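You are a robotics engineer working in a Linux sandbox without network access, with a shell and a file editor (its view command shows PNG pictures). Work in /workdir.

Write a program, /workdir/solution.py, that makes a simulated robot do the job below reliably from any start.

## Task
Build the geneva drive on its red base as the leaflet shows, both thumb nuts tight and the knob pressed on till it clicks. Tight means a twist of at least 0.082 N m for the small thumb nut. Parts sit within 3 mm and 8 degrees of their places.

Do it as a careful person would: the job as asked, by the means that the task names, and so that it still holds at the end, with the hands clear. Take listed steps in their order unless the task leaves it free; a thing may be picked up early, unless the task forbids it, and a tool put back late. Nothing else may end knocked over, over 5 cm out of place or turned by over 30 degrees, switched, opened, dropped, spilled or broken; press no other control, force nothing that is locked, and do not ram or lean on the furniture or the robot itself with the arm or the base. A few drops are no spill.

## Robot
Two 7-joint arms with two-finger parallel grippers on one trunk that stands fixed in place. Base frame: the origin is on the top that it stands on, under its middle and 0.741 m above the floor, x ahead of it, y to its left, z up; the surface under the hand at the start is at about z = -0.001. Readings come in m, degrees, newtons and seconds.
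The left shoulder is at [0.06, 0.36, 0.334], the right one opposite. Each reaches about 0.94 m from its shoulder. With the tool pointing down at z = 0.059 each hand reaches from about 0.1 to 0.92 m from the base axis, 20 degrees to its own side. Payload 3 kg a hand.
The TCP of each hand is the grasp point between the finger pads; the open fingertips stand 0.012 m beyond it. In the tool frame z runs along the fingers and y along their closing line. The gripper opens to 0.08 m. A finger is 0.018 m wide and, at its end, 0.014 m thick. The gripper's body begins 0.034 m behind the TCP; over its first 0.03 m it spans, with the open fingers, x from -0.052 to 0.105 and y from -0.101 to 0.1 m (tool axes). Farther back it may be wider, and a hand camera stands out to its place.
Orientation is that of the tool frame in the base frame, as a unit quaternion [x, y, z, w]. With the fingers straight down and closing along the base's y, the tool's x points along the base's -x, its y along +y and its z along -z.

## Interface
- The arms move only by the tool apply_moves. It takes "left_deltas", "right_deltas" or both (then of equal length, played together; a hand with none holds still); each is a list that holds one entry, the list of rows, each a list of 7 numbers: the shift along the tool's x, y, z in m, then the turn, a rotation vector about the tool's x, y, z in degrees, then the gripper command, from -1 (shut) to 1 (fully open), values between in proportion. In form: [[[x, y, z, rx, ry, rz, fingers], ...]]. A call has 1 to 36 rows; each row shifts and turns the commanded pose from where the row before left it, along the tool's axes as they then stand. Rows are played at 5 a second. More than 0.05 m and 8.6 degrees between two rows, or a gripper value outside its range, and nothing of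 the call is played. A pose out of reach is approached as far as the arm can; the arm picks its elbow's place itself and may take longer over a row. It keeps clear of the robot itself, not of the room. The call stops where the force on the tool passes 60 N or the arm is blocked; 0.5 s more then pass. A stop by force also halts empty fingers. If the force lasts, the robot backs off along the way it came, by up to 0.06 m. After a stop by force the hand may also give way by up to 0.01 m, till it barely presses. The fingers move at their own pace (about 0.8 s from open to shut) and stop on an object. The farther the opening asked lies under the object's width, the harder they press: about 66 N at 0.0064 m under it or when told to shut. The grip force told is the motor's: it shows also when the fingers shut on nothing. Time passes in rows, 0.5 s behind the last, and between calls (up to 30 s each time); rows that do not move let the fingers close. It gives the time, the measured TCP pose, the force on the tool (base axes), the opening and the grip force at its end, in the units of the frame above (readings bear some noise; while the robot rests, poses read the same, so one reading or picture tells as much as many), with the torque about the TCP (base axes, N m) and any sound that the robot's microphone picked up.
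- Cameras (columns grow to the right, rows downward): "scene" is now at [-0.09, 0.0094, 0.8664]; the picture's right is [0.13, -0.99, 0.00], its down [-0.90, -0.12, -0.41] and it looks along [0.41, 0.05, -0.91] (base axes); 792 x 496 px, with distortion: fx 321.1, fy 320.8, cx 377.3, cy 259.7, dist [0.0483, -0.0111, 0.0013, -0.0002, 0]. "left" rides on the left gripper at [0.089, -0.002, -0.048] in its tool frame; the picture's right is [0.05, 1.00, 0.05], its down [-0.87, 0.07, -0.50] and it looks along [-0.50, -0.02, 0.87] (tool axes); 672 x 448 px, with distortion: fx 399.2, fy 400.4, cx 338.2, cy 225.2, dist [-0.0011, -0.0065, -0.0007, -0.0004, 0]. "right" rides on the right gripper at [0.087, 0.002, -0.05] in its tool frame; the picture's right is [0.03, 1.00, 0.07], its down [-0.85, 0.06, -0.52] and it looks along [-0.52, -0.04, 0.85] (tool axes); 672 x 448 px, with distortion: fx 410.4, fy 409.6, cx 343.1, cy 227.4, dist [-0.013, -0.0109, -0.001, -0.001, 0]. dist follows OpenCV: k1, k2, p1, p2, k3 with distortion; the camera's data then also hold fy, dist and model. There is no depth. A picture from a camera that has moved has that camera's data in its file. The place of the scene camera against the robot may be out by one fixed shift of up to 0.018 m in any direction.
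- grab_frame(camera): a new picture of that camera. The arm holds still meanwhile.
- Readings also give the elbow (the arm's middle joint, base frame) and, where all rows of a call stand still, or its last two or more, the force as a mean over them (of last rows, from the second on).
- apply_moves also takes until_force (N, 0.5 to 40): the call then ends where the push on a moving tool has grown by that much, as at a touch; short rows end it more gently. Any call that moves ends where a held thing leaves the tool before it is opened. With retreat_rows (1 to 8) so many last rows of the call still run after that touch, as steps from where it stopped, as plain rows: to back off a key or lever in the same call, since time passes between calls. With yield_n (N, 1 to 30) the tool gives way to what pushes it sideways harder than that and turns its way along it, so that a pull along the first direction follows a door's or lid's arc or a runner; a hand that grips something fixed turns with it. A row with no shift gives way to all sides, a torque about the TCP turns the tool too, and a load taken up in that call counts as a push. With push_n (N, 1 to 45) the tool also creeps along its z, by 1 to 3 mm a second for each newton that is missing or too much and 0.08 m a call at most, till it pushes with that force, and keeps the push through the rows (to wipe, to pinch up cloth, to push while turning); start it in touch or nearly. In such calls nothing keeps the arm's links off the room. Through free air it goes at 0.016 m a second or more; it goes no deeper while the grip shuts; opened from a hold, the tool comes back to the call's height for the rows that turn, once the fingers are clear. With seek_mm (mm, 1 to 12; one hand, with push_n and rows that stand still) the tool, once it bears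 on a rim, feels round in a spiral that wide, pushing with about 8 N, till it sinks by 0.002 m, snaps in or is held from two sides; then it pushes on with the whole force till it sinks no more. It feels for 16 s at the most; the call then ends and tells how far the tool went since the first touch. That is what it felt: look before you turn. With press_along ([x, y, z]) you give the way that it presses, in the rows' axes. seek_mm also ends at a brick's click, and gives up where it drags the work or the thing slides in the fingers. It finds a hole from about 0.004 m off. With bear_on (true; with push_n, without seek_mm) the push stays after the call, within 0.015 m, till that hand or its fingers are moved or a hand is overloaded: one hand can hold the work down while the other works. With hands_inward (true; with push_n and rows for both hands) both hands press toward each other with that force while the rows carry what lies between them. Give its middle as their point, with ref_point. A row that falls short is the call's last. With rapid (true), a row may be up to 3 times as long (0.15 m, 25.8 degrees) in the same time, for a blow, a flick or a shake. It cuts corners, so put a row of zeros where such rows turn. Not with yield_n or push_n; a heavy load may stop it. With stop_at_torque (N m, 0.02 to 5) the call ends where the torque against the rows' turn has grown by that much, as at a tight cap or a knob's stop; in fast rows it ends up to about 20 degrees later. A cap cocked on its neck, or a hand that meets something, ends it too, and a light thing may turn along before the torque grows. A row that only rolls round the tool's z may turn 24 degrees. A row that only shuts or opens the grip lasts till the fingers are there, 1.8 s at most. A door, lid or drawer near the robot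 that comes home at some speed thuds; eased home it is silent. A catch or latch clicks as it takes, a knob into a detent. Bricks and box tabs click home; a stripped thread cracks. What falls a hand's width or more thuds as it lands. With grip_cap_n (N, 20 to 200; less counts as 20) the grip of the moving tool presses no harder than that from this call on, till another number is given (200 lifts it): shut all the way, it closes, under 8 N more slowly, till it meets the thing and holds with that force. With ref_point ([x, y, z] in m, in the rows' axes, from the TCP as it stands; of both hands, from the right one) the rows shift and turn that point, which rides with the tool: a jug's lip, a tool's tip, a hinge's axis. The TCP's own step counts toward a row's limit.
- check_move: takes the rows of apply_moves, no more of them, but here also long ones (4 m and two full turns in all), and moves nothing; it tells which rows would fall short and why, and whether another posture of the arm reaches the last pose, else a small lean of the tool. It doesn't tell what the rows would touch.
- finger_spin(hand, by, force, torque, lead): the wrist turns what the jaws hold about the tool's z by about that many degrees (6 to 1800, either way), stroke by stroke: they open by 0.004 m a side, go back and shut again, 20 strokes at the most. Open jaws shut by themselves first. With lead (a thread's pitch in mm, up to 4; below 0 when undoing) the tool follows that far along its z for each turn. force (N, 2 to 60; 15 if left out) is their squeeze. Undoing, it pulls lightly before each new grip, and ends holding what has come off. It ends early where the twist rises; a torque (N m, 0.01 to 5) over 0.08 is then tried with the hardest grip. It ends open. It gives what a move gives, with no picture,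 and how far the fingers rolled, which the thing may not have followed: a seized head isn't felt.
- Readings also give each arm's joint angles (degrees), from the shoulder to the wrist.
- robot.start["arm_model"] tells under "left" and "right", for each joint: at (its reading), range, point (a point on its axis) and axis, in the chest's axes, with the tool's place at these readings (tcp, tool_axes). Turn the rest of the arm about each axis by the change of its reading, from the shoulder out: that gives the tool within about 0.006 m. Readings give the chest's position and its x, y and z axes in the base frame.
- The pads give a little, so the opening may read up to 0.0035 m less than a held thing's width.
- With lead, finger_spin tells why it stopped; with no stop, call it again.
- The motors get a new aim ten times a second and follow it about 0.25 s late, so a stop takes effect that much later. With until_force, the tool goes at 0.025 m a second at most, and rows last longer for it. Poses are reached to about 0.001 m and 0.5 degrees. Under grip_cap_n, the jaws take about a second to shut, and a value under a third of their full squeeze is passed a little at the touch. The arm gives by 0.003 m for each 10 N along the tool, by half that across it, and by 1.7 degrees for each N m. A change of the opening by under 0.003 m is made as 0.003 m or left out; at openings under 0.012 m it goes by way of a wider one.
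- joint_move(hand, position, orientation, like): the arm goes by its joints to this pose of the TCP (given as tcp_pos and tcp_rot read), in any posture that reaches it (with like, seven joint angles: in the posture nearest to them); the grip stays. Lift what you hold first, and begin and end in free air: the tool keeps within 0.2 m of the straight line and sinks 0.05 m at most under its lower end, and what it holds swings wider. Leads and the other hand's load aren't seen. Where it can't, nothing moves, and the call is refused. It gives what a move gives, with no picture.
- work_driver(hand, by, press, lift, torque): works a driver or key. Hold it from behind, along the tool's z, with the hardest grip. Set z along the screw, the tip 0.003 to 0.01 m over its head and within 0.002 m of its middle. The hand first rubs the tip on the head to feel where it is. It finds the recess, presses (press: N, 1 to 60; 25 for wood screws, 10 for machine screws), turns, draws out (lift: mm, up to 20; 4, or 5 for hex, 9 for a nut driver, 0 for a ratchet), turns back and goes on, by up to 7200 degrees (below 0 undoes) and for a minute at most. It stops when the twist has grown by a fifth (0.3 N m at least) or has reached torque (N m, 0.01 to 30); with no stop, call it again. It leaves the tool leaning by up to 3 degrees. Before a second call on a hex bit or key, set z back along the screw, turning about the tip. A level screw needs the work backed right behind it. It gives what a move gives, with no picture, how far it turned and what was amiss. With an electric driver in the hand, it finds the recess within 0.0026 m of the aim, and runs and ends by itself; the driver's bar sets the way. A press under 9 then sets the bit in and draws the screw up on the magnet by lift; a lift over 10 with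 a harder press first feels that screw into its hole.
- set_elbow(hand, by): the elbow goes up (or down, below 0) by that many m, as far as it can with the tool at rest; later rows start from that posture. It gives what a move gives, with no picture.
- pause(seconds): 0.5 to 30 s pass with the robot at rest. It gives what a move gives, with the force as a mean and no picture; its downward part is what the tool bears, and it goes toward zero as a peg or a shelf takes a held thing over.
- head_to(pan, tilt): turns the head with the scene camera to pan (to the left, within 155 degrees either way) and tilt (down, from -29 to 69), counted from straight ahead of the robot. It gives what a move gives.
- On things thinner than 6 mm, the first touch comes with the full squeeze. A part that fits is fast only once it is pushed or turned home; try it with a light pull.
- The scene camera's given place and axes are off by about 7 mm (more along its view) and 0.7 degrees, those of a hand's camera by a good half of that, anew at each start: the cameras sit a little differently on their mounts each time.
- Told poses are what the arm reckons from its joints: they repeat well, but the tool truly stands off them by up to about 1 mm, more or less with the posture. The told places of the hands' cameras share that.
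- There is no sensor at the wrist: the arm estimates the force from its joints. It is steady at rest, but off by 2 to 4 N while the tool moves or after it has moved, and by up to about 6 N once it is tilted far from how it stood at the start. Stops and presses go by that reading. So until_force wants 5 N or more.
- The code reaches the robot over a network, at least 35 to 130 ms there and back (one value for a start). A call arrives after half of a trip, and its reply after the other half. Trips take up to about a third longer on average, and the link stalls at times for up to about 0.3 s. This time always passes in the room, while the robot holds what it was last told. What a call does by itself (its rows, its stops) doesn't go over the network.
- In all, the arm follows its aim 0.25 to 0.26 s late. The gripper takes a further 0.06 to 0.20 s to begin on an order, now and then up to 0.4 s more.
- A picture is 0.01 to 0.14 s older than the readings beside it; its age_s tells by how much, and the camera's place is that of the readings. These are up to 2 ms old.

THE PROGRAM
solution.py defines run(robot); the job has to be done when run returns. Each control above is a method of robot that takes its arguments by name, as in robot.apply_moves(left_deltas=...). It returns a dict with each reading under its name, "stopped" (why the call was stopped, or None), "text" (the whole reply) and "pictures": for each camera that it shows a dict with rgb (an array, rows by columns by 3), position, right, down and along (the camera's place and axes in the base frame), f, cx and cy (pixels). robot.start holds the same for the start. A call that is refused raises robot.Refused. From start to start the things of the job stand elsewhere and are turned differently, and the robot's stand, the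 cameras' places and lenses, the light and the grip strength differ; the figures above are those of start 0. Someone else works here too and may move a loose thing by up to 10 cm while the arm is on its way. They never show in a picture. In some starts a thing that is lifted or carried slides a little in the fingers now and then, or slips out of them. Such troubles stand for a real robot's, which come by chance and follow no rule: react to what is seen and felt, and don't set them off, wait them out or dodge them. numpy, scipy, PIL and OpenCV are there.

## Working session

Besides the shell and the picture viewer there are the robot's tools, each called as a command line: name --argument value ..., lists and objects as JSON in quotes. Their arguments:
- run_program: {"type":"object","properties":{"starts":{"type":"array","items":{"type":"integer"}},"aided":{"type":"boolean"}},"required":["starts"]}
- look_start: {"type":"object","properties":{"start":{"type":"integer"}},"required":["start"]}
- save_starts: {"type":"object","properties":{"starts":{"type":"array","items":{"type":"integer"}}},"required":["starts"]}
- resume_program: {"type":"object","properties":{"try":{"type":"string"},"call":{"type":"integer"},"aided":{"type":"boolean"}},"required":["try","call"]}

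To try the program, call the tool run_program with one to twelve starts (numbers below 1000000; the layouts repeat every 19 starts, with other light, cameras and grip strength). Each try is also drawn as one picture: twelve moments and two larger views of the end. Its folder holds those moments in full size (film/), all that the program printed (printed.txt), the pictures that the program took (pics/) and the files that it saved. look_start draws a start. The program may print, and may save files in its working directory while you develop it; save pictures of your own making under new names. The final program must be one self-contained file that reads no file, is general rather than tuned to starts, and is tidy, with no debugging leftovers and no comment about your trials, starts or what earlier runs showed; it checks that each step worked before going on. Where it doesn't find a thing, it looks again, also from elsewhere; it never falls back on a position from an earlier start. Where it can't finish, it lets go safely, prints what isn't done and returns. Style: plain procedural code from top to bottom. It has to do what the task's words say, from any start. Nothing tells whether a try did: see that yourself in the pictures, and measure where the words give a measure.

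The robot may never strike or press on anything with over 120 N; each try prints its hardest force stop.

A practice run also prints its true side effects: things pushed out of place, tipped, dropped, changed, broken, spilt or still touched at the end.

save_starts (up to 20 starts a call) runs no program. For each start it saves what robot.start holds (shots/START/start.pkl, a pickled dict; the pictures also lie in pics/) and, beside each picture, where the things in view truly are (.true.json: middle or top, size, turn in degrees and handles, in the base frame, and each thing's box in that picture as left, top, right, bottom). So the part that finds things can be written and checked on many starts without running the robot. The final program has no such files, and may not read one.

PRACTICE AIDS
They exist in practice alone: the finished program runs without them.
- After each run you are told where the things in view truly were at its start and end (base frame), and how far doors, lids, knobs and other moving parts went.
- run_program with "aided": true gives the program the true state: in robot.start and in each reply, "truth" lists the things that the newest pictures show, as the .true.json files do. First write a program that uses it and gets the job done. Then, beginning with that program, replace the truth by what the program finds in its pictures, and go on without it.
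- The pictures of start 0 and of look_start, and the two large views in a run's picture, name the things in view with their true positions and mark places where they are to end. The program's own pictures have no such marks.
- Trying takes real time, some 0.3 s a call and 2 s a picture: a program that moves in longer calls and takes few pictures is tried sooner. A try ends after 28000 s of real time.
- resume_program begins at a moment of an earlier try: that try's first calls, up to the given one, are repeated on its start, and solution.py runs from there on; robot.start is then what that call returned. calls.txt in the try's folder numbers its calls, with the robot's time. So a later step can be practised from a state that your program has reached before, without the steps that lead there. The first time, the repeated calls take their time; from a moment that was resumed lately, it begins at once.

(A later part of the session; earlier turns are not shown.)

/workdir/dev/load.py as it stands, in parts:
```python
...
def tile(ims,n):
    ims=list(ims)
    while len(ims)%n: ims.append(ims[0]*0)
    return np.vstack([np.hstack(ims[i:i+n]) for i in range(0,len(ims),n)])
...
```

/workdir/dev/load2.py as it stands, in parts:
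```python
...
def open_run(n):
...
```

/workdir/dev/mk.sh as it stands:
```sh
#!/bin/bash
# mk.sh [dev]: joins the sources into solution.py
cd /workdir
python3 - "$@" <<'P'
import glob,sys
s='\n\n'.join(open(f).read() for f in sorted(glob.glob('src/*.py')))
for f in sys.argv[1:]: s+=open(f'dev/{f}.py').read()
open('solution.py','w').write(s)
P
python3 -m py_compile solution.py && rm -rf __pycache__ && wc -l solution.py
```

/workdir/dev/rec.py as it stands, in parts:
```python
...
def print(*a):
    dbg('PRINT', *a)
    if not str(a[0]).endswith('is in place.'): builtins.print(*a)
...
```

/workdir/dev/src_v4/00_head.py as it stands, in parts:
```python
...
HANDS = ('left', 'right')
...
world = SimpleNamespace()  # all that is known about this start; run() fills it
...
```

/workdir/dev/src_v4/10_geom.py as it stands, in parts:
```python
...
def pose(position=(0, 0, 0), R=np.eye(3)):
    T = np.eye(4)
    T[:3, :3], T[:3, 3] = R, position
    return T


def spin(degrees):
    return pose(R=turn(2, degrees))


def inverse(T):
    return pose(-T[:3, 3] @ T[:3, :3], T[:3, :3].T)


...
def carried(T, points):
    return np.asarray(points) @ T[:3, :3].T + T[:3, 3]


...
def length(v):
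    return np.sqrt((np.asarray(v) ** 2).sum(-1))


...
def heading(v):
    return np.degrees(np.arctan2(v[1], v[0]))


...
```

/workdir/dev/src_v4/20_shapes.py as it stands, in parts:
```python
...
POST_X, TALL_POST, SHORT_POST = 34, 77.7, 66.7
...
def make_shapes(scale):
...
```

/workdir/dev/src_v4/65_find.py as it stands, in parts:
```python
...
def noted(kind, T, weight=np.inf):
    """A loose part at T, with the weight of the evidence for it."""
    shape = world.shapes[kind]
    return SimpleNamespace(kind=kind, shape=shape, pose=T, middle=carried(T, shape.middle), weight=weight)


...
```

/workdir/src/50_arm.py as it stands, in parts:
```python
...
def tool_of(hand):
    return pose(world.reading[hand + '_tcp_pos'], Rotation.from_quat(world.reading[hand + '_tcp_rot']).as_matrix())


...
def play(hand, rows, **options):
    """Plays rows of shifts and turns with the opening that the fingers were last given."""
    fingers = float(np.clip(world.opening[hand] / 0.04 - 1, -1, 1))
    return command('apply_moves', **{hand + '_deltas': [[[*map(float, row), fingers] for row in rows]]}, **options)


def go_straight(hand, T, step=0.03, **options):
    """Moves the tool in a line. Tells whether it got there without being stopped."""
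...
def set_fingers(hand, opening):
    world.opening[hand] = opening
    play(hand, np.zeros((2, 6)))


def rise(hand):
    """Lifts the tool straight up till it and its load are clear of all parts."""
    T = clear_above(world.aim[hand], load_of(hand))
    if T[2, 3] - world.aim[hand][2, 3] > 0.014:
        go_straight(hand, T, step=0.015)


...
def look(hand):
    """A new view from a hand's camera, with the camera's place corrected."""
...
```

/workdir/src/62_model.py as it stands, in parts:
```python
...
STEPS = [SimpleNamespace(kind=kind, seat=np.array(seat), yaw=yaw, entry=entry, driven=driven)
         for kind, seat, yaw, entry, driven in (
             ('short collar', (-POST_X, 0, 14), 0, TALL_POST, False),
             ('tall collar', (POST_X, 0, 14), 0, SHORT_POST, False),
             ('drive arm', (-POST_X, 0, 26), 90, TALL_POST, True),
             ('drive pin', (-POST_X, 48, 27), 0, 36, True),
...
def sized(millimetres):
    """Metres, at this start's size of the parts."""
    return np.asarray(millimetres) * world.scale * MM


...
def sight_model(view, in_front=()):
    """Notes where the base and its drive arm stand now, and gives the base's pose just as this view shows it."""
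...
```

```bash
cd /workdir && sed -n 100,192p runs/032_start124/debug.txt | cut -c1-260; python3 - <<'E'
exec(open('/workdir/dev/load2.py').read())
d,L=open_run('032_start124')
ims=[cv2.imread(L[i]['path']) for i in (52,53,54,55)]
cv2.imwrite('dev/a.png',tile(ims,2))
E
```

```text
[272 t428 v60]     on_post crank (0.81, 1.0)
[272 t428 v60] PRINT The crank is in place.
[278 t436 v62] close nut ('nut', array([ 330.47, -295.16,   15.34]), 'lean', 0, 'weight', 177)
[278 t436 v62] take nut left tilt 0 w 24.7 cost 0.7 [  66.   46.    2.   87.   -2.   47. -159.]
[282 t441 v63]     take share 0.56 [0.19 0.34 0.09]
[285 t445 v63]    taken gap 24.1
[290 t453 v64]     held [0.56, 0.57] [ 0.3  -0.19 -0.21] [ 0.   -0.7   0.06] gap 24.1
[290 t453 v64]     model 0.69 4485 [0.38 0.38 0.48] [ 0.1   0.   -0.04] drive 1.7
[291 t455 v64]     screw to [277.25  -7.66  79.53]
[292 t457 v64]     apply_moves {'until_force': 6} [276.7  -7.7  87.4] F [1.5, 2.0, 1.2] stopped in row 6 (left hand): the force on the tool changed by as much as was asked; the c  
[293 t465 v64]     finger_spin {} [277.1  -8.   86.6] F [0.7, 1.3, -1.4] None  150.0
[295 t478 v64]     finger_spin {} [276.8  -7.   86.6] F [1.6, 1.3, -1.1] None  150.0
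[297 t492 v64]     finger_spin {} [276.8  -7.3  85.7] F [1.5, 0.8, -0.3] None  150.0
[299 t506 v64]     finger_spin {} [276.2  -5.5  85.1] F [2.6, 1.0, -0.5] None  150.0
[301 t520 v64]     finger_spin {} [276.1  -5.4  85.2] F [1.6, 1.5, -0.1] None  150.0
[303 t533 v64]     finger_spin {} [276.   -5.4  81.9] F [0.5, 1.4, 0.1] None  150.0
[305 t547 v64]     finger_spin {} [276.2  -5.4  81.6] F [1.2, 0.9, -0.7] None  150.0
[307 t561 v64]     finger_spin {} [275.6  -5.3  81.5] F [1.4, 3.0, -1.7] None  150.0
[309 t574 v64]     finger_spin {} [276.2  -5.3  81.2] F [0.7, 2.4, -0.8] None  150.0
[311 t588 v64]     finger_spin {} [275.4  -4.5  80.3] F [0.4, 0.6, -0.6] None  150.0
[313 t602 v64]     finger_spin {} [275.5  -4.2  80.7] F [0.5, 0.5, -0.8] None  150.0
[315 t616 v64]     finger_spin {} [275.6  -4.5  78.3] F [1.4, 1.2, -0.2] None  150.0
[317 t629 v64]     finger_spin {} [275.8  -4.3  78.5] F [1.0, 1.8, 0.1] None  150.0
[319 t643 v64]     finger_spin {} [275.8  -4.1  78.2] F [-0.2, 1.0, -0.2] None  150.0
[321 t663 v64]     finger_spin {} [276.9  -5.6  77.2] F [0.4, 0.6, -0.2] the twist at the wrist rose to the torque asked for  48.0
[323 t665 v65]     model 0.76 4230 [ 0.31 -1.77 -0.37] [0.13 0.06 0.48] drive 1.9
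[323 t665 v65]     on_post nut (0.57, 0.9)
[323 t665 v65] PRINT The nut is in place.
[328 t671 v67] close nut ('nut', array([ 386.85, -156.18,   15.26]), 'lean', 0, 'weight', 228)
[328 t671 v67] take nut left tilt 0 w 24.7 cost 0.8 [ 59.  31.  -2. 114.   2.  35.  19.]
[332 t677 v68]     take share 0.6 [0.73 0.04 0.17]
[335 t681 v68]    taken gap 24.1
[339 t687 v69]     held [0.46, 0.52] [-0.22 -0.16 -0.42] [ 0.01 -0.36  0.14] gap 24.1
[339 t687 v69]     model 0.63 4218 [ 0.22 -0.65  0.32] [ 0.23  0.   -0.01] drive 2.8
[340 t690 v69]     screw to [211.82   2.79  68.44]
[341 t692 v69]     apply_moves {'until_force': 6} [211.5   3.4  75.3] F [1.2, -0.5, 1.0] stopped in row 8 (left hand): the force on the tool changed by as much as was asked; the c  
[342 t700 v69]     finger_spin {} [211.8   3.7  74.7] F [2.2, 0.8, 0.4] None  150.0
[344 t713 v69]     finger_spin {} [211.2   5.1  74.5] F [0.2, 2.1, -0.9] None  150.0
[346 t726 v69]     finger_spin {} [210.2   6.3  74.6] F [1.1, 2.7, -1.4] None  150.0
[348 t740 v69]     finger_spin {} [210.4   7.   72. ] F [1.1, 0.2, -2.2] None  150.0
[350 t754 v69]     finger_spin {} [210.8   7.4  71.4] F [-0.7, 0.4, -0.1] None  150.0
[352 t767 v69]     finger_spin {} [210.8   7.8  71.3] F [0.6, 1.4, -1.3] None  150.0
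[354 t769 v70]     model 0.64 3454 [-0.12 -3.53 -1.36] [-0.05  0.   -1.05] drive 1.4
[354 t769 v70]     on_post nut (0.52, 4.7)
[359 t775 v71]     model 0.65 2704 [-0.52  1.49 -0.04] [-0.13  0.27 -0.17] drive 1.2
[359 t775 v71]     on_post nut (0.51, 5.1)
[361 t777 v72]     model 0.66 2908 [ 0.6  -0.62  0.24] [-0.09  0.15  0.04] drive 1.1
[361 t777 v72]     on_post nut (0.6, 5.0)
[361 t777 v72] take nut left tilt 0 w 24.7 cost 1.1 [ 63.  -3.   3. 159.   0.  24. -31.]
[365 t783 v73]     take share 0.54 [-0.14  0.33  0.04]
[368 t788 v73]    taken gap 23.8
[369 t796 v73]     finger_spin {} [211.9   4.6  73.8] F [0.7, 0.8, 0.0] None  150.0
[371 t809 v73]     finger_spin {} [210.1   8.4  73.8] F [0.2, 1.6, 0.3] None  150.0
[373 t823 v73]     finger_spin {} [210.5   8.3  71.9] F [1.4, 1.3, -0.4] None  150.0
[375 t836 v73]     finger_spin {} [210.7  10.1  71.7] F [2.3, 1.0, -0.3] None  150.0
[377 t850 v73]     finger_spin {} [210.5  11.1  71.6] F [1.4, 0.0, -0.7] None  150.0
[379 t852 v74]     model 0.65 3482 [ 0.1  -3.01 -1.32] [-0.05 -0.02 -0.77] drive 1.3
[379 t852 v74]     on_post nut (0.55, 2.1)
[379 t852 v74] take nut left tilt 0 w 24.7 cost 1.2 [ 55.  -4.  12. 159.   2.  24. -33.]
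[386 t862 v75]     take share 0.52 [-0.55 -1.74  0.29]
[389 t866 v75]    taken gap 23.8
[390 t874 v75]     finger_spin {} [211.6   8.4  69.7] F [0.9, 1.2, -0.3] None  150.0
[392 t888 v75]     finger_spin {} [210.7  11.1  70.2] F [2.2, 0.9, -1.2] None  150.0
[394 t902 v75]     finger_spin {} [211.1  12.6  68.2] F [1.9, 1.0, 0.3] None  150.0
[396 t903 v76]     model 0.66 3536 [ 0.23 -1.6  -1.39] [-0.06 -0.03 -0.62] drive 1.4
[396 t903 v76]     on_post nut (0.51, 0.7)
[396 t903 v76] take nut left tilt 0 w 24.7 cost 1.1 [ 62.  -4.   5. 160.   1.  24. -33.]
[403 t913 v77]     take share 0.51 [-0.24 -1.95  0.23]
[406 t918 v77]    taken gap 23.8
[407 t932 v77]     finger_spin {} [212.9  10.2  67.7] F [0.6, 1.4, 0.4] the twist at the wrist rose to the torque asked for  71.0
[409 t933 v78]     model 0.68 3234 [-0.39  5.39  0.03] [ 0.06  0.17 -8.84] drive 1.3
[409 t933 v78]     on_post nut (0.45, 0.4)
[409 t933 v78] PRINT The nut is in place.
[417 t944 v80] close knob ('knob', array([ 253.29, -275.74,   16.47]), 'lean', 88, 'weight', 173)
[417 t944 v80] take knob right tilt 58 w 17.6 cost 10.7 [ -29.   19.    8.  158. -137.  -31.    9.]
[430 t964 v81]     take share 0.57 [ 1.14 -0.34  0.25]
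[433 t969 v81]    taken gap 16.7
[442 t983 v82]     held [0.47, 0.52] [0.12 0.57 0.22] [-0.75 -0.21  0.44] gap 16.7
[442 t983 v82]     model 0.69 3263 [-0.25  0.48  0.15] [ 0.12  0.27 -0.7 ] drive 1.5
[443 t985 v82]     lower to [293.05  37.07  81.48]
[444 t989 v82]     lowered True [0.25 0.63 0.62]
[445 t992 v82]     apply_moves {'push_n': 12} [293.4  37.9  81.5] F [0.8, 5.5, 11.9] None  
[446 t994 v82]     apply_moves {'push_n': 18} [293.2  38.1  81. ] F [0.5, 4.8, 18.3] None  
[447 t997 v82]     apply_moves {'push_n': 25} [293.5  38.   80.7] F [0.7, 3.9, 25.1] None  
[448 t1000 v82]     apply_moves {'push_n': 33} [293.7  38.4  79.9] F [-1.1, 1.1, 35.1] None  
[449 t1002 v82]     apply_moves {'push_n': 44} [294.2  39.7  78.5] F [-2.6, -0.4, 44.1] None snap 
[454 t1008 v83]     model 0.69 2854 [-0.31  0.19  0.36] [ 0.18  0.18 -0.03] drive 0.5
[454 t1008 v83]     on_post knob (0.68, 5.4)
[457 t1012 v84]     model 0.64 2808 [ 0.99  0.23 -0.54] [ 0.19 -0.09 -0.03] drive 0.6
[457 t1012 v84]     on_post knob (0.59, 1.6)
[457 t1012 v84] PRINT The knob is in place.
[457 t1012 v84] PRINT The geneva drive is built.
[459 t1016 v84] END cpu 52.414497287 MB 294 ['stops so far: 1, the hardest at 60 N']
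```

View /workdir/dev/a.png

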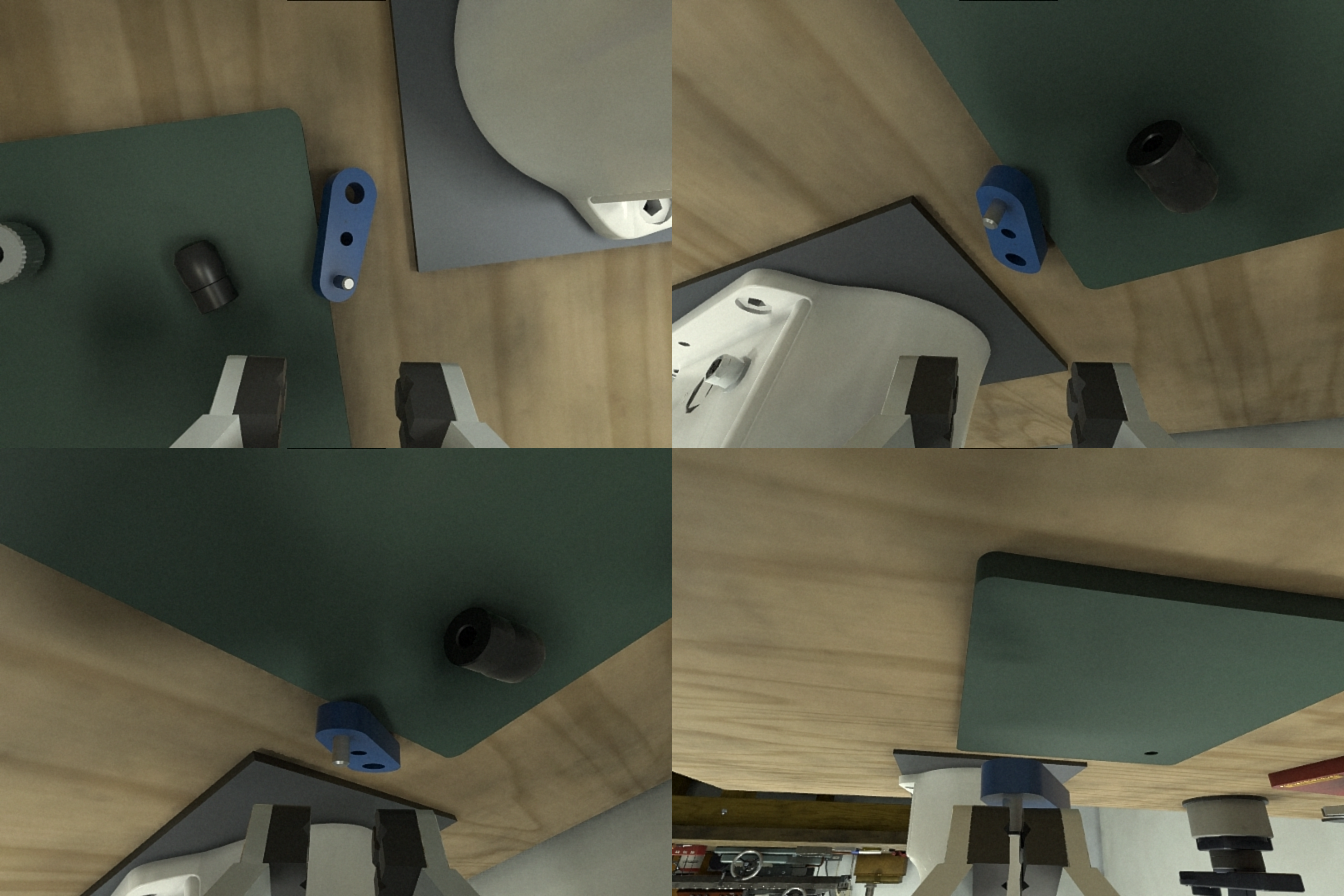

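```bash
cd /workdir && cat > dev/t50.py <<'E'
import re,glob,sys
for f in sorted(sum([glob.glob(f'runs/{p}_*/debug.txt') for p in sys.argv[1:]],[])):
    L=open(f).read().split('\n'); out=[]; n=0
    for i,l in enumerate(L):
        if 'finger_spin' in l: n+=1
        if 'finger_spin' in l and 'finger_spin' not in L[i+1]:
            m=next((x for x in L[i+1:i+4] if ' model ' in x),None)
            g=re.findall(r'\[([^\]]*)\]',m) if m else None
            pos=re.findall(r'\[([^\]]*)\]',l)[1].split()
            out.append(('T' if 'torque asked' in l else '-')+f' n{n} r{l.split()[-1]} '+(f'yaw {g[2].split()[2]} d {g[1].split()[0]},{g[1].split()[1]}' if g else '?')+f' @{float(pos[0]):.0f},{float(pos[1]):.0f}'); n=0
    print(f.split('/')[1],' | '.join(out))
E
python3 dev/t50.py 028 029 030 031 032; python3 - <<'E'
import json,glob
f=sorted(glob.glob('/workdir/shots/*/pics/*scene*.true.json'))[0]
print(open(f).read()[:1500])
E
```

```text
028_start102 T n16 r108.0 yaw -0.11 d 0.1,0.23 @308,56 | - n5 r150.0 yaw 0.05 d 0.37,0.42 @317,123 | T n12 r3.0 yaw 0.15 d -0.71,0.33 @318,121
028_start104 T n16 r64.0 yaw 0.1 d 0.07,-0.28 @325,-9 | T n16 r42.0 yaw -0.15 d 0.19,0.08 @252,-8
028_start105 T n15 r32.0 yaw 0.29 d 0.16,-1.08 @278,-8 | - n7 r150.0 yaw -0.44 d -0.12,-0.16 @213,4 | - n4 r150.0 yaw -0.66 d 0.05,-1.81 @213,7 | T n4 r108.0 yaw -0.3 d -0.08,-0.43 @214,5
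028_start106 T n13 r108.0 yaw -0.07 d -0.29,0.01 @274,107 | T n14 r2.0 yaw 0.01 d -0.25,-0.06 @205,120
028_start90 T n17 r108.0 yaw -6.97 d 0.59,-4.09 @276,-77 | - n1 r150.0 yaw -0.68 d 2.03,-2.59 @280,-144 | - n5 r150.0 yaw 0.18 d -1.85,0.68 @279,-140 | - n5 r150.0 yaw 0.13 d -2.6,0.56 @280,-138 | - n4 r150.0 yaw 0.11 d -2.03,-0.14 @280,-135 | T n2 r117.0 yaw -0.17 d -1.07,-0.01 @281,-135
028_start92 T n13 r86.0 yaw 0.3 d 0.49,-0.64 @322,14 | - n4 r150.0 yaw -0.4 d 1.09,-0.94 @257,42 | - n5 r150.0 yaw -0.29 d 0.56,-0.86 @257,44 | T n4 r86.0 yaw -0.09 d 0.16,-0.34 @258,43
028_start96 T n14 r2.0 yaw 0.14 d -0.42,-0.38 @358,48 | T n14 r2.0 yaw -0.25 d -0.69,-0.65 @355,-24
028_start99 T n19 r22.0 yaw -0.04 d -0.18,-0.1 @309,93 | T n18 r38.0 yaw -0.22 d -0.55,-0.53 @264,47
031_start107 T n18 r2.0 yaw 0.05 d -0.22,-0.08 @309,-58 | T n17 r108.0 yaw -0.18 d 0.4,-0.05 @379,-35
031_start108 T n14 r2.0 yaw -0.06 d -0.07,0.23 @328,-64 | - n13 r150.0 yaw -0.87 d -1.42,-2.31 @265,-101 | T n2 r2.0 yaw -0.17 d 0.13,-0.89 @266,-105
031_start109 T n17 r113.0 yaw -0.02 d -0.68,0.21 @276,-71 | T n17 r108.0 yaw 0.01 d -1.67,0.24 @291,-133
031_start110 T n13 r108.0 yaw -0.28 d -0.82,0.58 @326,39 | T n13 r108.0 yaw -0.19 d 0.93,0.04 @385,77
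031_start111 - n9 r150.0 yaw 0.34 d -0.18,-2.76 @322,18 | T n4 r86.0 yaw -0.14 d -0.18,-0.11 @324,16 | T n13 r64.0 yaw -0.55 d -0.89,-1.08 @262,42
031_start112 T n12 r113.0 yaw 0.19 d 0.2,0.3 @383,15 | T n12 r108.0 yaw -0.17 d 0.71,-0.71 @312,23
031_start113 T n16 r108.0 yaw 0.06 d 0.23,0.16 @260,141 | T n16 r108.0 yaw 0.02 d -0.77,0.19 @276,74
031_start114 T n16 r108.0 yaw 0.25 d -0.16,-0.53 @289,100 | T n16 r114.0 yaw -0.36 d -0.42,-0.5 @251,43
031_start115 T n13 r108.0 yaw 0.11 d -0.02,-0.23 @360,47 | T n13 r108.0 yaw -0.03 d -1.42,-0.47 @356,-24
031_start116 T n17 r42.0 yaw -0.08 d -0.14,0.07 @339,54 | T n17 r53.0 yaw 0.04 d -0.1,0.4 @362,-11
032_start117 T n16 r12.0 yaw 0.12 d 0.31,-0.32 @363,-6 | T n16 r12.0 yaw -0.25 d -0.36,-0.55 @297,-16
032_start118 T n18 r22.0 yaw 0.14 d -0.64,-0.19 @308,92 | T n18 r22.0 yaw -0.31 d 0.06,-0.23 @265,45
032_start120 T n17 r64.0 yaw -0.33 d -0.57,0.64 @305,81 | T n17 r64.0 yaw 0.09 d -0.25,0.67 @373,91
032_start121 T n16 r108.0 yaw -0.21 d 0.53,-0.67 @309,56 | T n17 r2.0 yaw 0.24 d 0.59,0.62 @318,123
032_start122 T n14 r114.0 yaw 0.01 d -0.21,0.03 @252,-95 | T n14 r108.0 yaw -0.06 d 0.64,-0.44 @310,-69
032_start123 T n16 r71.0 yaw -0. d -0.15,-0.39 @324,-9 | T n16 r89.0 yaw -0.26 d 0.27,-0.13 @251,-9
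032_start124 T n15 r48.0 yaw 0.48 d 0.31,-1.77 @277,-6 | - n6 r150.0 yaw -1.05 d -0.12,-3.53 @211,8 | - n5 r150.0 yaw -0.77 d 0.1,-3.01 @210,11 | - n3 r150.0 yaw -0.62 d 0.23,-1.6 @211,13 | T n1 r71.0 yaw -8.84 d -0.39,5.39 @213,10
032_start125 T n14 r2.0 yaw 0.13 d 0.05,-0.34 @274,107 | T n13 r108.0 yaw 0.2 d 0.72,0.94 @204,121
032_start127 T n14 r3.0 yaw 0.44 d -0.22,-0.86 @327,-66 | T n14 r3.0 yaw 0.34 d 0.09,1.3 @268,-108
032_start157 T n17 r108.0 yaw 0.04 d 0.12,-0.53 @216,-39 | T n16 r108.0 yaw 0.24 d -0.49,0.42 @278,-1
{"time_s": 0.0, "things": [{"name": "model base", "centre": [0.27, 0.07, 0.039], "size": [0.204, 0.122, 0.079], "yaw": -123.0, "tilt": 0, "foot_top_z": [-0.001, 0.079], "box": [333, 238, 412, 308]}, {"name": "short collar", "centre": [0.249, 0.401, 0.018], "size": [0.024, 0.024, 0.012], "yaw": 180.0, "tilt": 0, "foot_top_z": [0.012, 0.024], "box": [252, 257, 262, 267]}, {"name": "tall collar", "centre": [0.388, 0.424, 0.023], "size": [0.022, 0.022, 0.023], "yaw": 64.0, "tilt": 0, "foot_top_z": [0.012, 0.035], "box": [257, 214, 267, 225]}, {"name": "drive arm", "centre": [0.435, 0.403, 0.032], "size": [0.087, 0.026, 0.041], "yaw": -82.0, "tilt": 0, "foot_top_z": [0.012, 0.052], "box": [258, 201, 289, 213]}, {"name": "drive pin", "centre": [0.278, 0.475, 0.012], "size": [0.01, 0.01, 0.026], "yaw": -114.0, "tilt": 0, "foot_top_z": [-0.001, 0.025], "box": [232, 247, 239, 254]}, {"name": "lock cam", "centre": [0.345, 0.235, 0.02], "size": [0.064, 0.075, 0.022], "yaw": -67.0, "tilt": 16, "foot_top_z": [-0.001, 0.042], "box": [309, 229, 333, 252]}, {"name": "star wheel", "centre": [0.223, -0.088, 0.022], "size": [0.083, 0.083, 0.02], "yaw": 3.0, "tilt": 0, "foot_top_z": [0.012, 0.032], "box": [411, 278, 441, 308]}, {"name": "blue crank", "centre": [0.317,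 -0.162, 0.022], "size": [0.064, 0.024, 0.02], "yaw": 92.0, "tilt": 0, "foot_top_z": [0.012, 0.032], "box": [443, 260, 466, 270]}, {"name": "small thumb nut", "centre": [0.116, -0.136, 0.02], "size": [0.027, 0.027, 0.017], "yaw": -1
```

```bash
cd /workdir && cat > dev/t51.py <<'E'
exec(open('/workdir/dev/load2.py').read())
import re
rows=[]
for f in sorted(sum([glob.glob(f'runs/{p}_*/debug.txt') for p in sys.argv[1:]],[])):
    run=f.split('/')[1]; d,LL=open_run(run)
    L=open(f).read().split('\n'); P=[]
    for i,l in enumerate(L):
        if 'finger_spin' in l:
            g=re.findall(r'\[([^\]]*)\]',l); P.append([float(x) for x in g[1].split()]); v=int(g[0].split()[2][1:])
            if 'finger_spin' not in L[i+1]:
                P=np.array(P); h=LL[v]['hand']
                q=LL[v]['world']['reading'][h+'_joint angles']; q2=LL[v+1]['world']['reading'][h+'_joint angles']
                t=np.array(LL[v]['world']['reading'][h+'_tcp_pos'])*1000
                dev=length((P-t)[:,:2]).max()
                rows.append((dev,run,h,len(P),np.round(q).astype(int),np.round(q2).astype(int),(P[-1]-t)[:2].round(1))); P=[]
for r in sorted(rows,key=lambda r:-r[0]): print(f'{r[0]:.1f}',*r[1:])
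E
python3 dev/t51.py 028 031 032
```

```text
6.2 031_start108 left 13 [ 66  17   0 135   0  28 -19] [   2   29   62  134  -41   40 -142] [-4.   4.7]
5.8 032_start124 left 5 [ 54   2  13 159  -1  19 -30] [ -35   18   93  158  -40   29 -153] [-1.7  5.5]
5.6 032_start124 left 6 [ 65   5   2 158  -1  16 -28] [ -34   16   93  158  -37   28 -153] [-0.8  5.5]
5.0 031_start111 left 9 [ 54   9  -1 150   1  21 -30] [ -22   17   69  149  -35   28 -155] [-0.3  5. ]
4.5 028_start105 left 4 [ 55   3  12 158  -1  19 -30] [ -33   16   92  157  -36   28 -156] [-0.7  4.4]
4.1 032_start157 left 16 [ 70   8 -10 152   4  21 -19] [ -3   5  60 152 -10  26 -99] [-1.   1.7]
4.0 032_start127 left 14 [ 57  15   1 137   0  28 -13] [ 26  15  31 137 -14  31 -17] [-1.  -0.3]
3.8 032_start124 left 3 [ 53   3  13 159  -2  18 -30] [ -37   16   96  158  -36   27 -156] [-0.9  3.7]
3.7 032_start124 left 15 [ 68   8  -8 151   3  21 -25] [ 21   4  37 152  -6  26 -23] [-0.6  1.7]
3.6 028_start90 left 1 [ 63  24   3 127  -2  29 -16] [  20   28   46  125  -33   40 -146] [-2.5 -2.6]
3.6 028_start90 left 5 [ 67  22  -1 128   0  30 -19] [  10   33   56  126  -42   42 -140] [-0.1  3.6]
3.5 032_start123 left 16 [ 65   7  -2 153   1  20 -28] [ -11    6   72  153  -13   25 -112] [0.2 1.4]
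3.5 031_start112 left 12 [ 44  13   2 143  -1  24  12] [ 12  12  33 142 -14  30 -47] [-0.3  0.1]
3.5 028_start90 left 4 [ 66  22   0 128   0  30 -18] [  10   32   55  127  -42   41 -141] [-1.4  3.2]
3.4 031_start115 left 13 [ 50  16   2 140  -1  24 -24] [  1  18  49 139 -26  33 -94] [0.3 1.2]
3.4 028_start92 left 5 [ 46   2  12 160  -1  18 -24] [ -46   14   96  160  -34   26 -151] [-1.   3.2]
3.3 028_start90 left 5 [ 67  22  -1 127   0  31 -18] [  11   33   55  126  -42   42 -140] [-0.2  3.3]
3.3 031_start112 left 12 [ 40  10  12 152  -6  19 -23] [ -3   7  54 152 -13  25 -88] [-1.7  1. ]
3.3 031_start114 left 16 [ 42  -4   7 166   1  18 -30] [  24   -9   28  166   10   23 -116] [-0.2  1.3]
3.2 031_start113 left 16 [ 50   2   3 163   0  15 -23] [  -2   -9   60  163   22   23 -130] [1.3 1.2]
3.1 032_start118 left 18 [ 55   1  -8 162   0  17 -26] [ 14  -5  36 162   7  23 -67] [-1.2 -1.1]
3.1 031_start114 left 16 [ 55   2   4 161   0  17 -20] [   5   -8   58  161   16   24 -120] [0.1 1.1]
3.0 031_start108 right 14 [ 53   2  -5 157   0  21 -62] [ 17  -1  31 156   0  25 -48] [-0.8  2.9]
2.9 032_start118 left 18 [ 57   4   0 160  -1  15  30] [ 27  -4  32 160   5  23 -10] [ 0.1 -0.7]
2.9 032_start125 right 13 [  39   21   32  136  -24   28 -183] [ 18  22  53 136 -34  34 -86] [-0.8 -1.8]
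2.9 028_start105 left 7 [ 55   6  11 158  -4  17 -28] [ -31   17   91  156  -37   30 -154] [0.  2.9]
2.9 032_start122 left 14 [ 64  16   2 139  -1  26  62] [ 36  14  30 138 -12  31   3] [-0.4 -0.8]
2.8 028_start92 left 4 [ 63   5  -4 160   2  15 -25] [ -47   11  100  160  -27   24 -155] [-1.1  2.6]
2.8 031_start111 left 13 [ 55   5   3 160  -1  15 -24] [  -8   -5   69  160   14   22 -119] [1.2 0.7]
2.8 028_start99 left 18 [ 67   4  -9 160   3  15 -34] [ 16  -5  43 161   8  23 -44] [0.4 1.6]
2.8 028_start102 left 5 [ 48   1  -6 164   0  15 -26] [   5  -10   42  165   16   24 -187] [-1.7  2.2]
2.8 031_start109 left 17 [ 63  23   2 128  -1  28 -26] [ 21  26  44 127 -30  38 -73] [-0.3  0.6]
2.7 028_start92 left 13 [ 54   9  -1 150   0  21 -30] [  8   7  43 150 -11  26 -59] [0.4 1.7]
2.5 028_start105 left 15 [ 59   8   1 151   0  21 -23] [ 18   4  40 151  -7  26 -32] [ 0.4 -0.8]
2.3 028_start106 right 14 [  36   22   34  136  -26   28 -182] [   4   33   66  134  -49   41 -160] [-0.9 -1.3]
2.3 031_start113 left 16 [  0  19  58 146 143 -28 -32] [ -14   21   72  147  140  -32 -116] [ 1.2 -0.1]
2.2 031_start115 left 13 [ 51   8  -4 150   2  22  72] [ 20   6  26 150  -5  25 -13] [-0.2 -0.1]
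2.1 032_start125 left 14 [ 48  -5   1 169   0  16  -7] [ 30 -11  22 169  11  21 -25] [-0.2 -0.4]
2.1 031_start116 left 17 [ 52   6  -4 153   2  20 -24] [ 11   4  36 153  -6  24 -45] [-0.5  0.5]
2.0 031_start110 left 13 [ 51   6  -1 153   0  21  39] [ 14   3  36 153  -6  24 -49] [-0.4  0.9]
2.0 032_start127 right 14 [ 53  -5  -2 169   0  16 -89] [ 28 -12  27 169  15  23 -85] [ 0.5 -0.7]
2.0 032_start117 left 16 [ 59  11  -1 148   1  21 -26] [ 17   7  39 148 -11  27 -35] [ 0.6 -0.9]
1.9 031_start116 left 17 [ 52  16  -2 141   1  23  -6] [ 19  13  30 141 -14  29 -24] [-0.1  0.6]
1.9 032_start120 left 17 [ 45   0   4 161   0  18  73] [ 26  -5  24 162   5  23  -4] [0.3 0.8]
1.8 028_start102 left 16 [ 61   3 -10 158   2  19 -20] [   1   -2   51  158    5   24 -108] [-0.4 -0.1]
1.8 028_start90 right 17 [ 50   0   3 164  -1  16 -65] [ 27  -6  27 164   6  22   4] [ 0.1 -0.5]
1.8 032_start121 left 17 [ 43   0   0 165   0  15 -25] [ 17  -8  28 165  10  23 -38] [-0.7  1.1]
1.6 032_start120 left 17 [ 59   8 -17 154   6  19  45] [ 13   2  27 154  -1  25 -30] [-0.1 -0.9]
1.6 031_start107 right 17 [ 45  12   1 146   0  22 -63] [ 30   8  15 146  -4  26  29] [0.1 0.3]
1.6 031_start109 right 17 [ 53   1   0 163   0  16 -65] [ 27  -5  28 163   5  22   4] [0.4 0.4]
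1.5 028_start104 left 16 [ 60   9  -6 146   2  25 -22] [  7   9  45 146 -14  28 -76] [-0.2  0.5]
1.5 028_start96 left 14 [ 44   8   2 150  -1  22  59] [ 33   5  13 151  -2  25  49] [-1.2  0.2]
1.4 028_start90 left 2 [ 66  22   0 129  -1  29 -18] [ 31  22  34 128 -22  35 -78] [0.8 1.2]
1.4 028_start92 left 4 [ 46   2  12 161  -1  17 -24] [  7  -4  53 161   9  22 -82] [1.1 0.5]
1.4 028_start105 left 4 [ 38   4  28 158  -5  19 -28] [  -8   -7   78  158   18   24 -134] [0.6 1.2]
1.4 031_start107 right 18 [ 53   3  -2 158   1  20 -74] [ 12   0  38 158  -1  23 -65] [-1.1  0.8]
1.4 028_start102 left 12 [ 41  -3   1 165   0  18 -26] [ 15  -8  31 165  12  22 -40] [-0.2 -1.1]
1.3 032_start157 right 17 [ 68  -3  -4 164   0  20 -70] [ 35  -8  32 164  12  23  12] [0.  0.1]
1.3 031_start111 left 4 [ 50   7   3 150   0  23 -29] [ 11   7  40 150 -10  24 -61] [ 0.5 -0.1]
1.3 028_start99 left 19 [ 46   1   2 162   0  17 -27] [ 12  -6  37 162   9  23 -66] [0.2 1.2]
1.3 028_start104 left 16 [ 53   6   9 153  -3  20 -25] [ 15   2  46 153  -5  26 -49] [0.3 1.3]
1.3 028_start106 left 13 [ 29  -6  23 168   7  17 -26] [  29  -11   24  168   12   22 -119] [0.  0.4]
1.2 031_start110 right 13 [ 49  23   4 128  -3  29 -67] [ 38  19  15 128  -9  33  26] [0.1 0.6]
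1.2 031_start108 left 2 [ 65  16   1 136   0  29 -21] [ 44  14  21 136  -9  31 -31] [-0.7 -1. ]
1.2 032_start122 right 14 [ 38   5  11 159  -4  16 -62] [ 25  -3  25 159   2  23  -2] [ 0.4 -0.1]
1.1 032_start117 left 16 [ 51  13  -1 142   0  25 -17] [ 17  11  32 142 -12  29 -28] [0.6 0.5]
1.1 032_start121 left 16 [ 60   3  -9 158   1  19 -18] [   3   -2   48  158    5   24 -103] [0.7 0.4]
1.1 032_start124 left 1 [ 59   3   7 160  -1  18 -32] [  38   -3   29  160    3   23 -111] [ 0.8 -0.7]
0.8 028_start96 left 14 [ 54  16  -2 140   1  24  64] [ 42  12  10 140  -3  28  55] [0.1 0.1]
0.7 032_start123 left 16 [ 60   9  -6 146   2  24 -22] [  4  10  48 146 -17  28 -86] [0.1 0.2]
```

```bash
cd /workdir && for r in 032_start122 031_start110 032_start123; do echo == $r; tail -n 18 runs/$r/debug.txt | cut -c1-200; done; cat dev/sub.py
```

```text
== 032_start122
[478 t1030 v95]     lowered True [2.59 0.15 0.47]
[479 t1033 v95]     apply_moves {'push_n': 12} [ 280.8 -128.8   82.6] F [0.0, -1.6, 10.8] None  
[480 t1035 v95]     apply_moves {'push_n': 18} [ 281.3 -129.    80.9] F [-1.1, -4.7, 17.6] None snap 
[487 t1042 v97]     model 0.64 2309 [0.12 0.09 0.11] [ 0.1  -0.02  0.08] drive -3.5
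[487 t1042 v97]     on_post knob (0.56, 0.9)
[487 t1042 v97] take knob left tilt 0 w 16.9 cost 1.0 [ 69.  15.  -2. 131.   1.  34. -33.]
[496 t1058 v98]     take share 0.6 [-0.97  0.6  -0.02]
[499 t1062 v98]    taken gap 16.299999999999997
[506 t1068 v100]     model 0.66 2799 [ 0.28  0.07 -0.07] [ 0.07 -0.09  0.17] drive -2.7
[506 t1068 v100]     on_post knob (0.55, -0.3)
[506 t1068 v100] take knob left tilt 0 w 16.9 cost 0.8 [ 68.  15.  -1. 131.   0.  34. -47.]
[510 t1073 v101]     take share 0.55 [0.18 0.25 0.16]
[513 t1077 v101]    taken gap 16.1
[520 t1083 v103]     model 0.65 2767 [ 0.22 -0.05  0.11] [ 0.07 -0.09 -0.01] drive -2.5
[520 t1083 v103]     on_post knob (0.52, -0.5)
[520 t1083 v103] PRINT The knob is in place.
[520 t1083 v103] PRINT The geneva drive is built.
[524 t1090 v103] END cpu 67.428693362 MB 295 []
== 031_start110
[356 t813 v69]     take share 0.57 [-0.19 -0.23 -0.01]
[359 t818 v69]    taken gap 17.9
[364 t827 v70]     held [0.51, 0.63] [0.4  0.17 0.45] [-0.23 -0.1  -0.2 ] gap 17.9
[364 t827 v70]     model 0.62 2784 [0.38 0.06 0.53] [0.12 0.   0.26] drive -1.0
[365 t829 v70]     lower to [357.58  -1.49  87.52]
[366 t832 v70]     apply_moves {'until_force': 7} [357.6  -2.2  96.2] F [-1.4, -0.9, 0.4] stopped in row 10 (left hand): the force on the tool changed by as much as was asked; the   
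[367 t850 v70]     apply_moves {'push_n': 8, 'seek_mm': 2} [357.6  -1.7  86.7] F [-1.0, 1.0, 8.5] None  
[367 t850 v70]     lowered True [ 0.02 -0.21 -0.82]
[368 t852 v70]     apply_moves {'push_n': 12} [357.3  -2.   86.5] F [-0.8, -0.1, 11.7] None  
[369 t855 v70]     apply_moves {'push_n': 18} [357.8  -2.2  86.1] F [-1.8, 1.1, 17.8] None  
[370 t857 v70]     apply_moves {'push_n': 25} [358.1  -2.8  85.6] F [-1.8, 2.9, 24.0] None  
[371 t860 v70]     apply_moves {'push_n': 33} [358.6  -3.1  85.2] F [-3.2, 2.7, 32.4] None  
[372 t862 v70]     apply_moves {'push_n': 44} [359.3  -3.3  80. ] F [-4.8, 4.3, 40.8] None snap 
[378 t869 v72]     model 0.67 2708 [-0.51  1.41  0.54] [-0.04  0.15 -0.27] drive -1.3
[378 t869 v72]     on_post knob (0.58, -1.0)
[378 t869 v72] PRINT The knob is in place.
[378 t869 v72] PRINT The geneva drive is built.
[380 t874 v72] END cpu 39.428210623 MB 294 []
== 032_start123
[359 t898 v68] close knob ('knob', array([ 407.93, -389.31,   20.23]), 'lean', 88, 'weight', 152)
[359 t898 v68] take knob right tilt -45 w 19.5 cost 5.5 [-32.  11.   8. 150.  49.  52.  23.]
[363 t904 v69]     take share 0.5 [-0.05  0.25  0.04]
[366 t909 v69]    taken gap 18.9
[374 t921 v70]     held [0.56, 0.6] [ 1.09 -0.02  0.8 ] [ 0.05  0.33 -0.09] gap 18.6
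[374 t921 v70]     model 0.6 2629 [ 0.02 -0.11  0.02] [-0.13 -0.29  0.05] drive 1.8
[375 t923 v70]     lower to [328.35  42.51  94.99]
[376 t925 v70]     apply_moves {'until_force': 7} [328.5  42.7 104.2] F [0.4, 1.2, -0.6] stopped in row 9 (right hand): the force on the tool changed by as much as was asked; the   
[377 t943 v70]     apply_moves {'push_n': 8, 'seek_mm': 2} [329.7  43.3  94.9] F [0.0, 4.0, 6.6] None  
[377 t943 v70]     lowered True [ 1.35  0.79 -0.09]
[378 t946 v70]     apply_moves {'push_n': 12} [330.3  43.5  94.3] F [-1.0, 2.6, 12.4] None  
[379 t948 v70]     apply_moves {'push_n': 18} [330.5  43.7  93.6] F [-0.3, 1.2, 18.2] None  
[380 t951 v70]     apply_moves {'push_n': 25} [330.8  44.1  91.1] F [-1.6, 3.6, 22.4] None snap 
[387 t958 v72]     model 0.65 2242 [-0.46  0.31  0.06] [-0.17 -0.05 -0.02] drive 1.6
[387 t958 v72]     on_post knob (0.49, -1.1)
[387 t958 v72] PRINT The knob is in place.
[387 t958 v72] PRINT The geneva drive is built.
[389 t963 v72] END cpu 40.039991755 MB 294 []
def sub(f,a,b):
    s=open('/workdir/src/'+f).read(); assert s.count(a)==1,(f,s.count(a),a); open('/workdir/src/'+f,'w').write(s.replace(a,b))
def fn(f,name,new):
    import re
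    s=open('/workdir/src/'+f).read()
    m=re.search(r'^def '+name+r'\(.*?(?=\n\n\n|\n*\Z)',s,re.S|re.M); assert m,(f,name)
    open('/workdir/src/'+f,'w').write(s[:m.start()]+new.strip('\n')+s[m.end():])
```

```bash
cd /workdir && ls -t dev | head -40; grep -l "log.pkl" dev/*.py; sed -n 495,522p runs/032_start122/calls.txt
```

```text
t51.py
t50.py
a.png
t40.py
t39.py
rec.py
t35.py
p1.py
t38.py
t37.py
t36.py
t34.py
t33.py
src_v4
t32.py
t31.py
t30.py
src_v3
t29.py
t24.py
load2.py
t28.py
s2.py
t27.py
t26.py
t25.py
t23.py
t22.py
s1.py
v5.py
t21.py
probe2.py
t19.py
t20.py
probe.py
t18.py
t17.py
v4.py
t16.py
sub.py
dev/crop.py
dev/data9.py
dev/ex2.py
dev/ex6.py
dev/load.py
dev/load2.py
dev/rec.py
dev/s1.py
dev/t1.py
dev/t15.py
dev/t4.py
dev/t7.py
dev/v1.py
495 1056.1 s apply_moves
496 1057.6 s apply_moves
497 1057.7 s grab_frame
498 1058.5 s apply_moves
499 1060.7 s apply_moves
500 1061.8 s apply_moves
501 1062.6 s apply_moves
502 1063.8 s apply_moves
503 1065.0 s apply_moves
504 1066.2 s apply_moves
505 1066.2 s grab_frame
506 1068.0 s joint_move
507 1068.1 s grab_frame
508 1070.2 s joint_move
509 1071.4 s apply_moves
510 1072.9 s apply_moves
511 1073.0 s grab_frame
512 1073.8 s apply_moves
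513 1076.0 s apply_moves
514 1077.4 s apply_moves
515 1078.2 s apply_moves
516 1078.9 s apply_moves
517 1079.9 s apply_moves
518 1081.1 s apply_moves
519 1081.2 s grab_frame
520 1082.6 s joint_move
521 1082.7 s grab_frame
522 1084.4 s joint_move
```

```bash
cd /workdir && cat dev/probe2.py | head -40; cat > dev/probe3.py <<'E'


import pickle
np.set_printoptions(precision=2, suppress=True, linewidth=200)
def load_state(robot, run, i):
    w = dict(pickle.load(open(f'/workdir/runs/{run}/log.pkl', 'rb'))[i]['world']); vars(world).update(w)
    world.random = np.random.default_rng(0); world.shapes = make_shapes(w['scale']); world.built = STEPS[:w['built']]
    world.loose = [noted(k, T) for k, T, _ in w['loose']]
    world.held = w['held'] and SimpleNamespace(shape=world.shapes[w['held']['kind']], **w['held'])
    world.robot, world.reading = robot, robot.start
    world.aim = {h: tool_of(h) for h in HANDS}
def run(robot):
    load_state(robot, '032_start122', 98)
    hand = 'left'; world.opening[hand] = 0
    axle = world.base @ pose(sized([-POST_X, 0, 0]))
    def say():
        p = carried(inverse(axle), carried(tool_of(hand), [0, 0, 0.006]))
        print(p * 1000, round(heading(p) + 90, 2), np.array(world.reading[hand + '_contact_force']) @ axle[:3, :3], world.reading[hand + '_ft_torque'], world.reading['stopped'])
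    print('drive', world.drive); say()
    for d in (2.5, 1, 1, 1, -1, -1, -1):
        go_straight(hand, axle @ spin(d) @ inverse(axle) @ world.aim[hand], step=0.001, until_force=15); say()
        play(hand, np.zeros((3, 6))); say()
        B = world.base; sight_model(look(hand)); print('   drive', world.drive, (inverse(B) @ world.base)[:2, 3] * 1000, heading(world.base[:, 0]))
    set_fingers(hand, 0.024); say()
    sight_model(look(hand)); print('   drive', world.drive)
    rise(hand)
    sight_model(look(hand)); print('   drive', world.drive)
E
dev/mk.sh probe3
```

```text
import pickle, re
def run(robot):
    world.robot, world.reading, world.held, world.heard = robot, robot.start, None, False
    world.aim = {h: tool_of(h) for h in HANDS}; world.opening = {h: gap_of(h) for h in HANDS}
    h = 'right'; D = []
    go_straight(h, shifted(tool_of(h), [0.05, -0.05, 0.1]))
    rng = np.random.default_rng(1)
    for az in (-30, -5, -60, -90):
        out = turn(2, az)[:, 0]
        go_straight(h, pose(SHOULDER['left'] * [1, 1, 0] + 0.25 * out + 0.14 * UP, pointing_down(az + 180, -20)))
        for n in range(90):
            dyaw, tilt, z = rng.choice([0, 0, 20, -20, 45, -45, 70, -70]), rng.choice([0, -15, -30, -45]), rng.choice([0.005, 0.015, 0.025, 0.04, 0.07])
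            a = az + rng.uniform(-15, 15); out = turn(2, a)[:, 0]
            T = pose(SHOULDER['left'] * [1, 1, 0] + 0.215 * out + z * UP, pointing_down(a + 180 + dyaw, tilt))
            d = inverse(world.aim[h]) @ T; g = world.opening[h] / 0.04 - 1
            rows = [[*d[:3, 3], *np.degrees(rotation_vector(d[:3, :3])), g]] + [[*(-0.0035 * out) @ T[:3, :3], 0, 0, 0, g]] * 35
            r = robot.check_move(right_deltas=[np.array(rows).tolist()])
            D.append((T, out, dyaw, tilt, r['text'], joints_of(h)))
    print(D[0][4][:500]); print(D[1][4][:500])
    pickle.dump(D, open('probe.pkl', 'wb'))
2006 solution.py
```

resume_program --try "032_start122" --call 500

```text
start 122: the program ran to its end; ended at 1082 s after 25 calls; force stops 0; side effects: none; picture: runs/033_start122/film.png
truly, at the start (base frame, m): model base middle [0.281, -0.081, 0.033], turned 24.0 degrees; short collar middle [0.252, 0.209, 0.014], turned 48.0 degrees; tall collar middle [0.224, 0.316, 0.008], turned 10.0 degrees; drive arm middle [0.327, 0.105, 0.015], turned 170.0 degrees; drive pin middle [0.366, 0.335, 0.008], turned -16.0 degrees; lock cam middle [0.38, 0.204, 0.018], turned 37.0 degrees; star wheel middle [0.27, -0.236, 0.017], turned -131.0 degrees; blue crank middle [0.4, -0.279, 0.017], turned 141.0 degrees; small thumb nut middle [0.345, -0.408, 0.016], turned -137.0 degrees; small thumb nut middle [0.404, -0.403, 0.016], turned 13.0 degrees; crank knob middle [0.37, -0.213, 0.005], turned -171.0 degrees; geneva drive leaflet middle [0.607, -0.071, 0.129], turned -84.0 degrees; cam board middle [0.304, 0.22, 0.002], turned -84.0 degrees; star board middle [0.369, -0.321, 0.002], turned -89.0 degrees
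truly, at the end (base frame, m): model base middle [0.281, -0.082, 0.033], turned 24.0 degrees; drive arm middle [0.248, -0.083, 0.04], turned 112.0 degrees; drive pin middle [0.236, -0.053, 0.034], turned -81.0 degrees; lock cam middle [0.254, -0.099, 0.04], turned 112.0 degrees; star wheel middle [0.31, -0.069, 0.04], turned -156.0 degrees; blue crank middle [0.259, -0.112, 0.06], turned 111.0 degrees; small thumb nut middle [0.252, -0.094, 0.069], turned -44.0 degrees; small thumb nut middle [0.31, -0.069, 0.058], turned 167.0 degrees; crank knob middle [0.267, -0.131, 0.073], turned -8.0 degrees; star board middle [0.369, -0.321, 0.002], turned -89.0 degrees; geneva drive leaflet middle [0.607, -0.071, 0.129], turned -84.0 degrees; cam board middle [0.304, 0.22, 0.002], turned -84.0 degrees
drive -3.5121568428186976
[ -2.34 -37.82  82.96] -3.54 [ 0.52 -0.56  1.2 ] [0.08, 0.09, -0.02] None
[ -0.47 -37.97  83.26] -0.71 [-0.61  0.6   0.8 ] [0.06, 0.19, -0.02] None
[ -0.42 -37.91  83.26] -0.64 [-0.13 -0.05  0.7 ] [0.06, 0.17, -0.03] None
   drive -3.092109284065857 [ 0.15 -0.05] 23.885055012701084
[  0.21 -38.16  82.96] 0.32 [-0.55  0.24  1.1 ] [0.0, 0.17, 0.1] None
[  0.12 -38.12  82.96] 0.18 [-0.41  0.07  1.3 ] [0.02, 0.16, 0.09] None
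   drive -2.7825491670551186 [0.35 0.23] 23.898181342483795
[  1.01 -38.08  82.96] 1.52 [-3.37  1.04  1.4 ] [0.12, -0.24, 0.1] None
[  0.96 -37.95  82.96] 1.45 [-3.06  0.25  1.1 ] [0.11, -0.26, 0.09] None
   drive -2.426648389308839 [-0.04 -0.07] 23.90205972603672
[  1.5  -37.97  82.96] 2.26 [-2.68  1.61  1.8 ] [0.08, -0.08, -0.03] None
[  1.5  -37.97  82.96] 2.26 [-2.83  2.01  1.6 ] [0.1, -0.07, -0.02] None
   drive -2.100447469657247 [-0.04 -0.01] 23.923603490654042
[  1.4  -37.93  82.96] 2.11 [-0.71 -0.12  0.9 ] [0.04, 0.08, 0.06] None
[  1.4  -37.93  82.96] 2.11 [-0.79 -0.31  0.9 ] [0.05, 0.08, 0.06] None
   drive -1.9040150330435426 [-0.05 -0.15] 23.90213566976885
[  0.43 -37.94  83.36] 0.65 [ 1.27 -0.34  0.5 ] [-0.04, 0.16, 0.09] None
[  0.41 -37.93  83.26] 0.62 [ 1.35 -0.16  0.6 ] [-0.02, 0.16, 0.09] None
   drive -1.6522503809194897 [0.19 0.01] 23.886590307722148
[ -0.25 -37.76  83.16] -0.38 [ 1.63 -1.26  0.3 ] [-0.1, 0.22, -0.01] None
[ -0.29 -37.84  83.16] -0.45 [ 1.09 -0.26  0.4 ] [-0.08, 0.26, 0.0] None
   drive -2.0351864004672047 [-0.17 -0.12] 23.871836648636812
[ -0.29 -37.84  83.06] -0.45 [0.8  0.08 0.4 ] [-0.07, 0.27, 0.02] None
   drive -1.9704879294036857
   drive -2.141158332273185
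```

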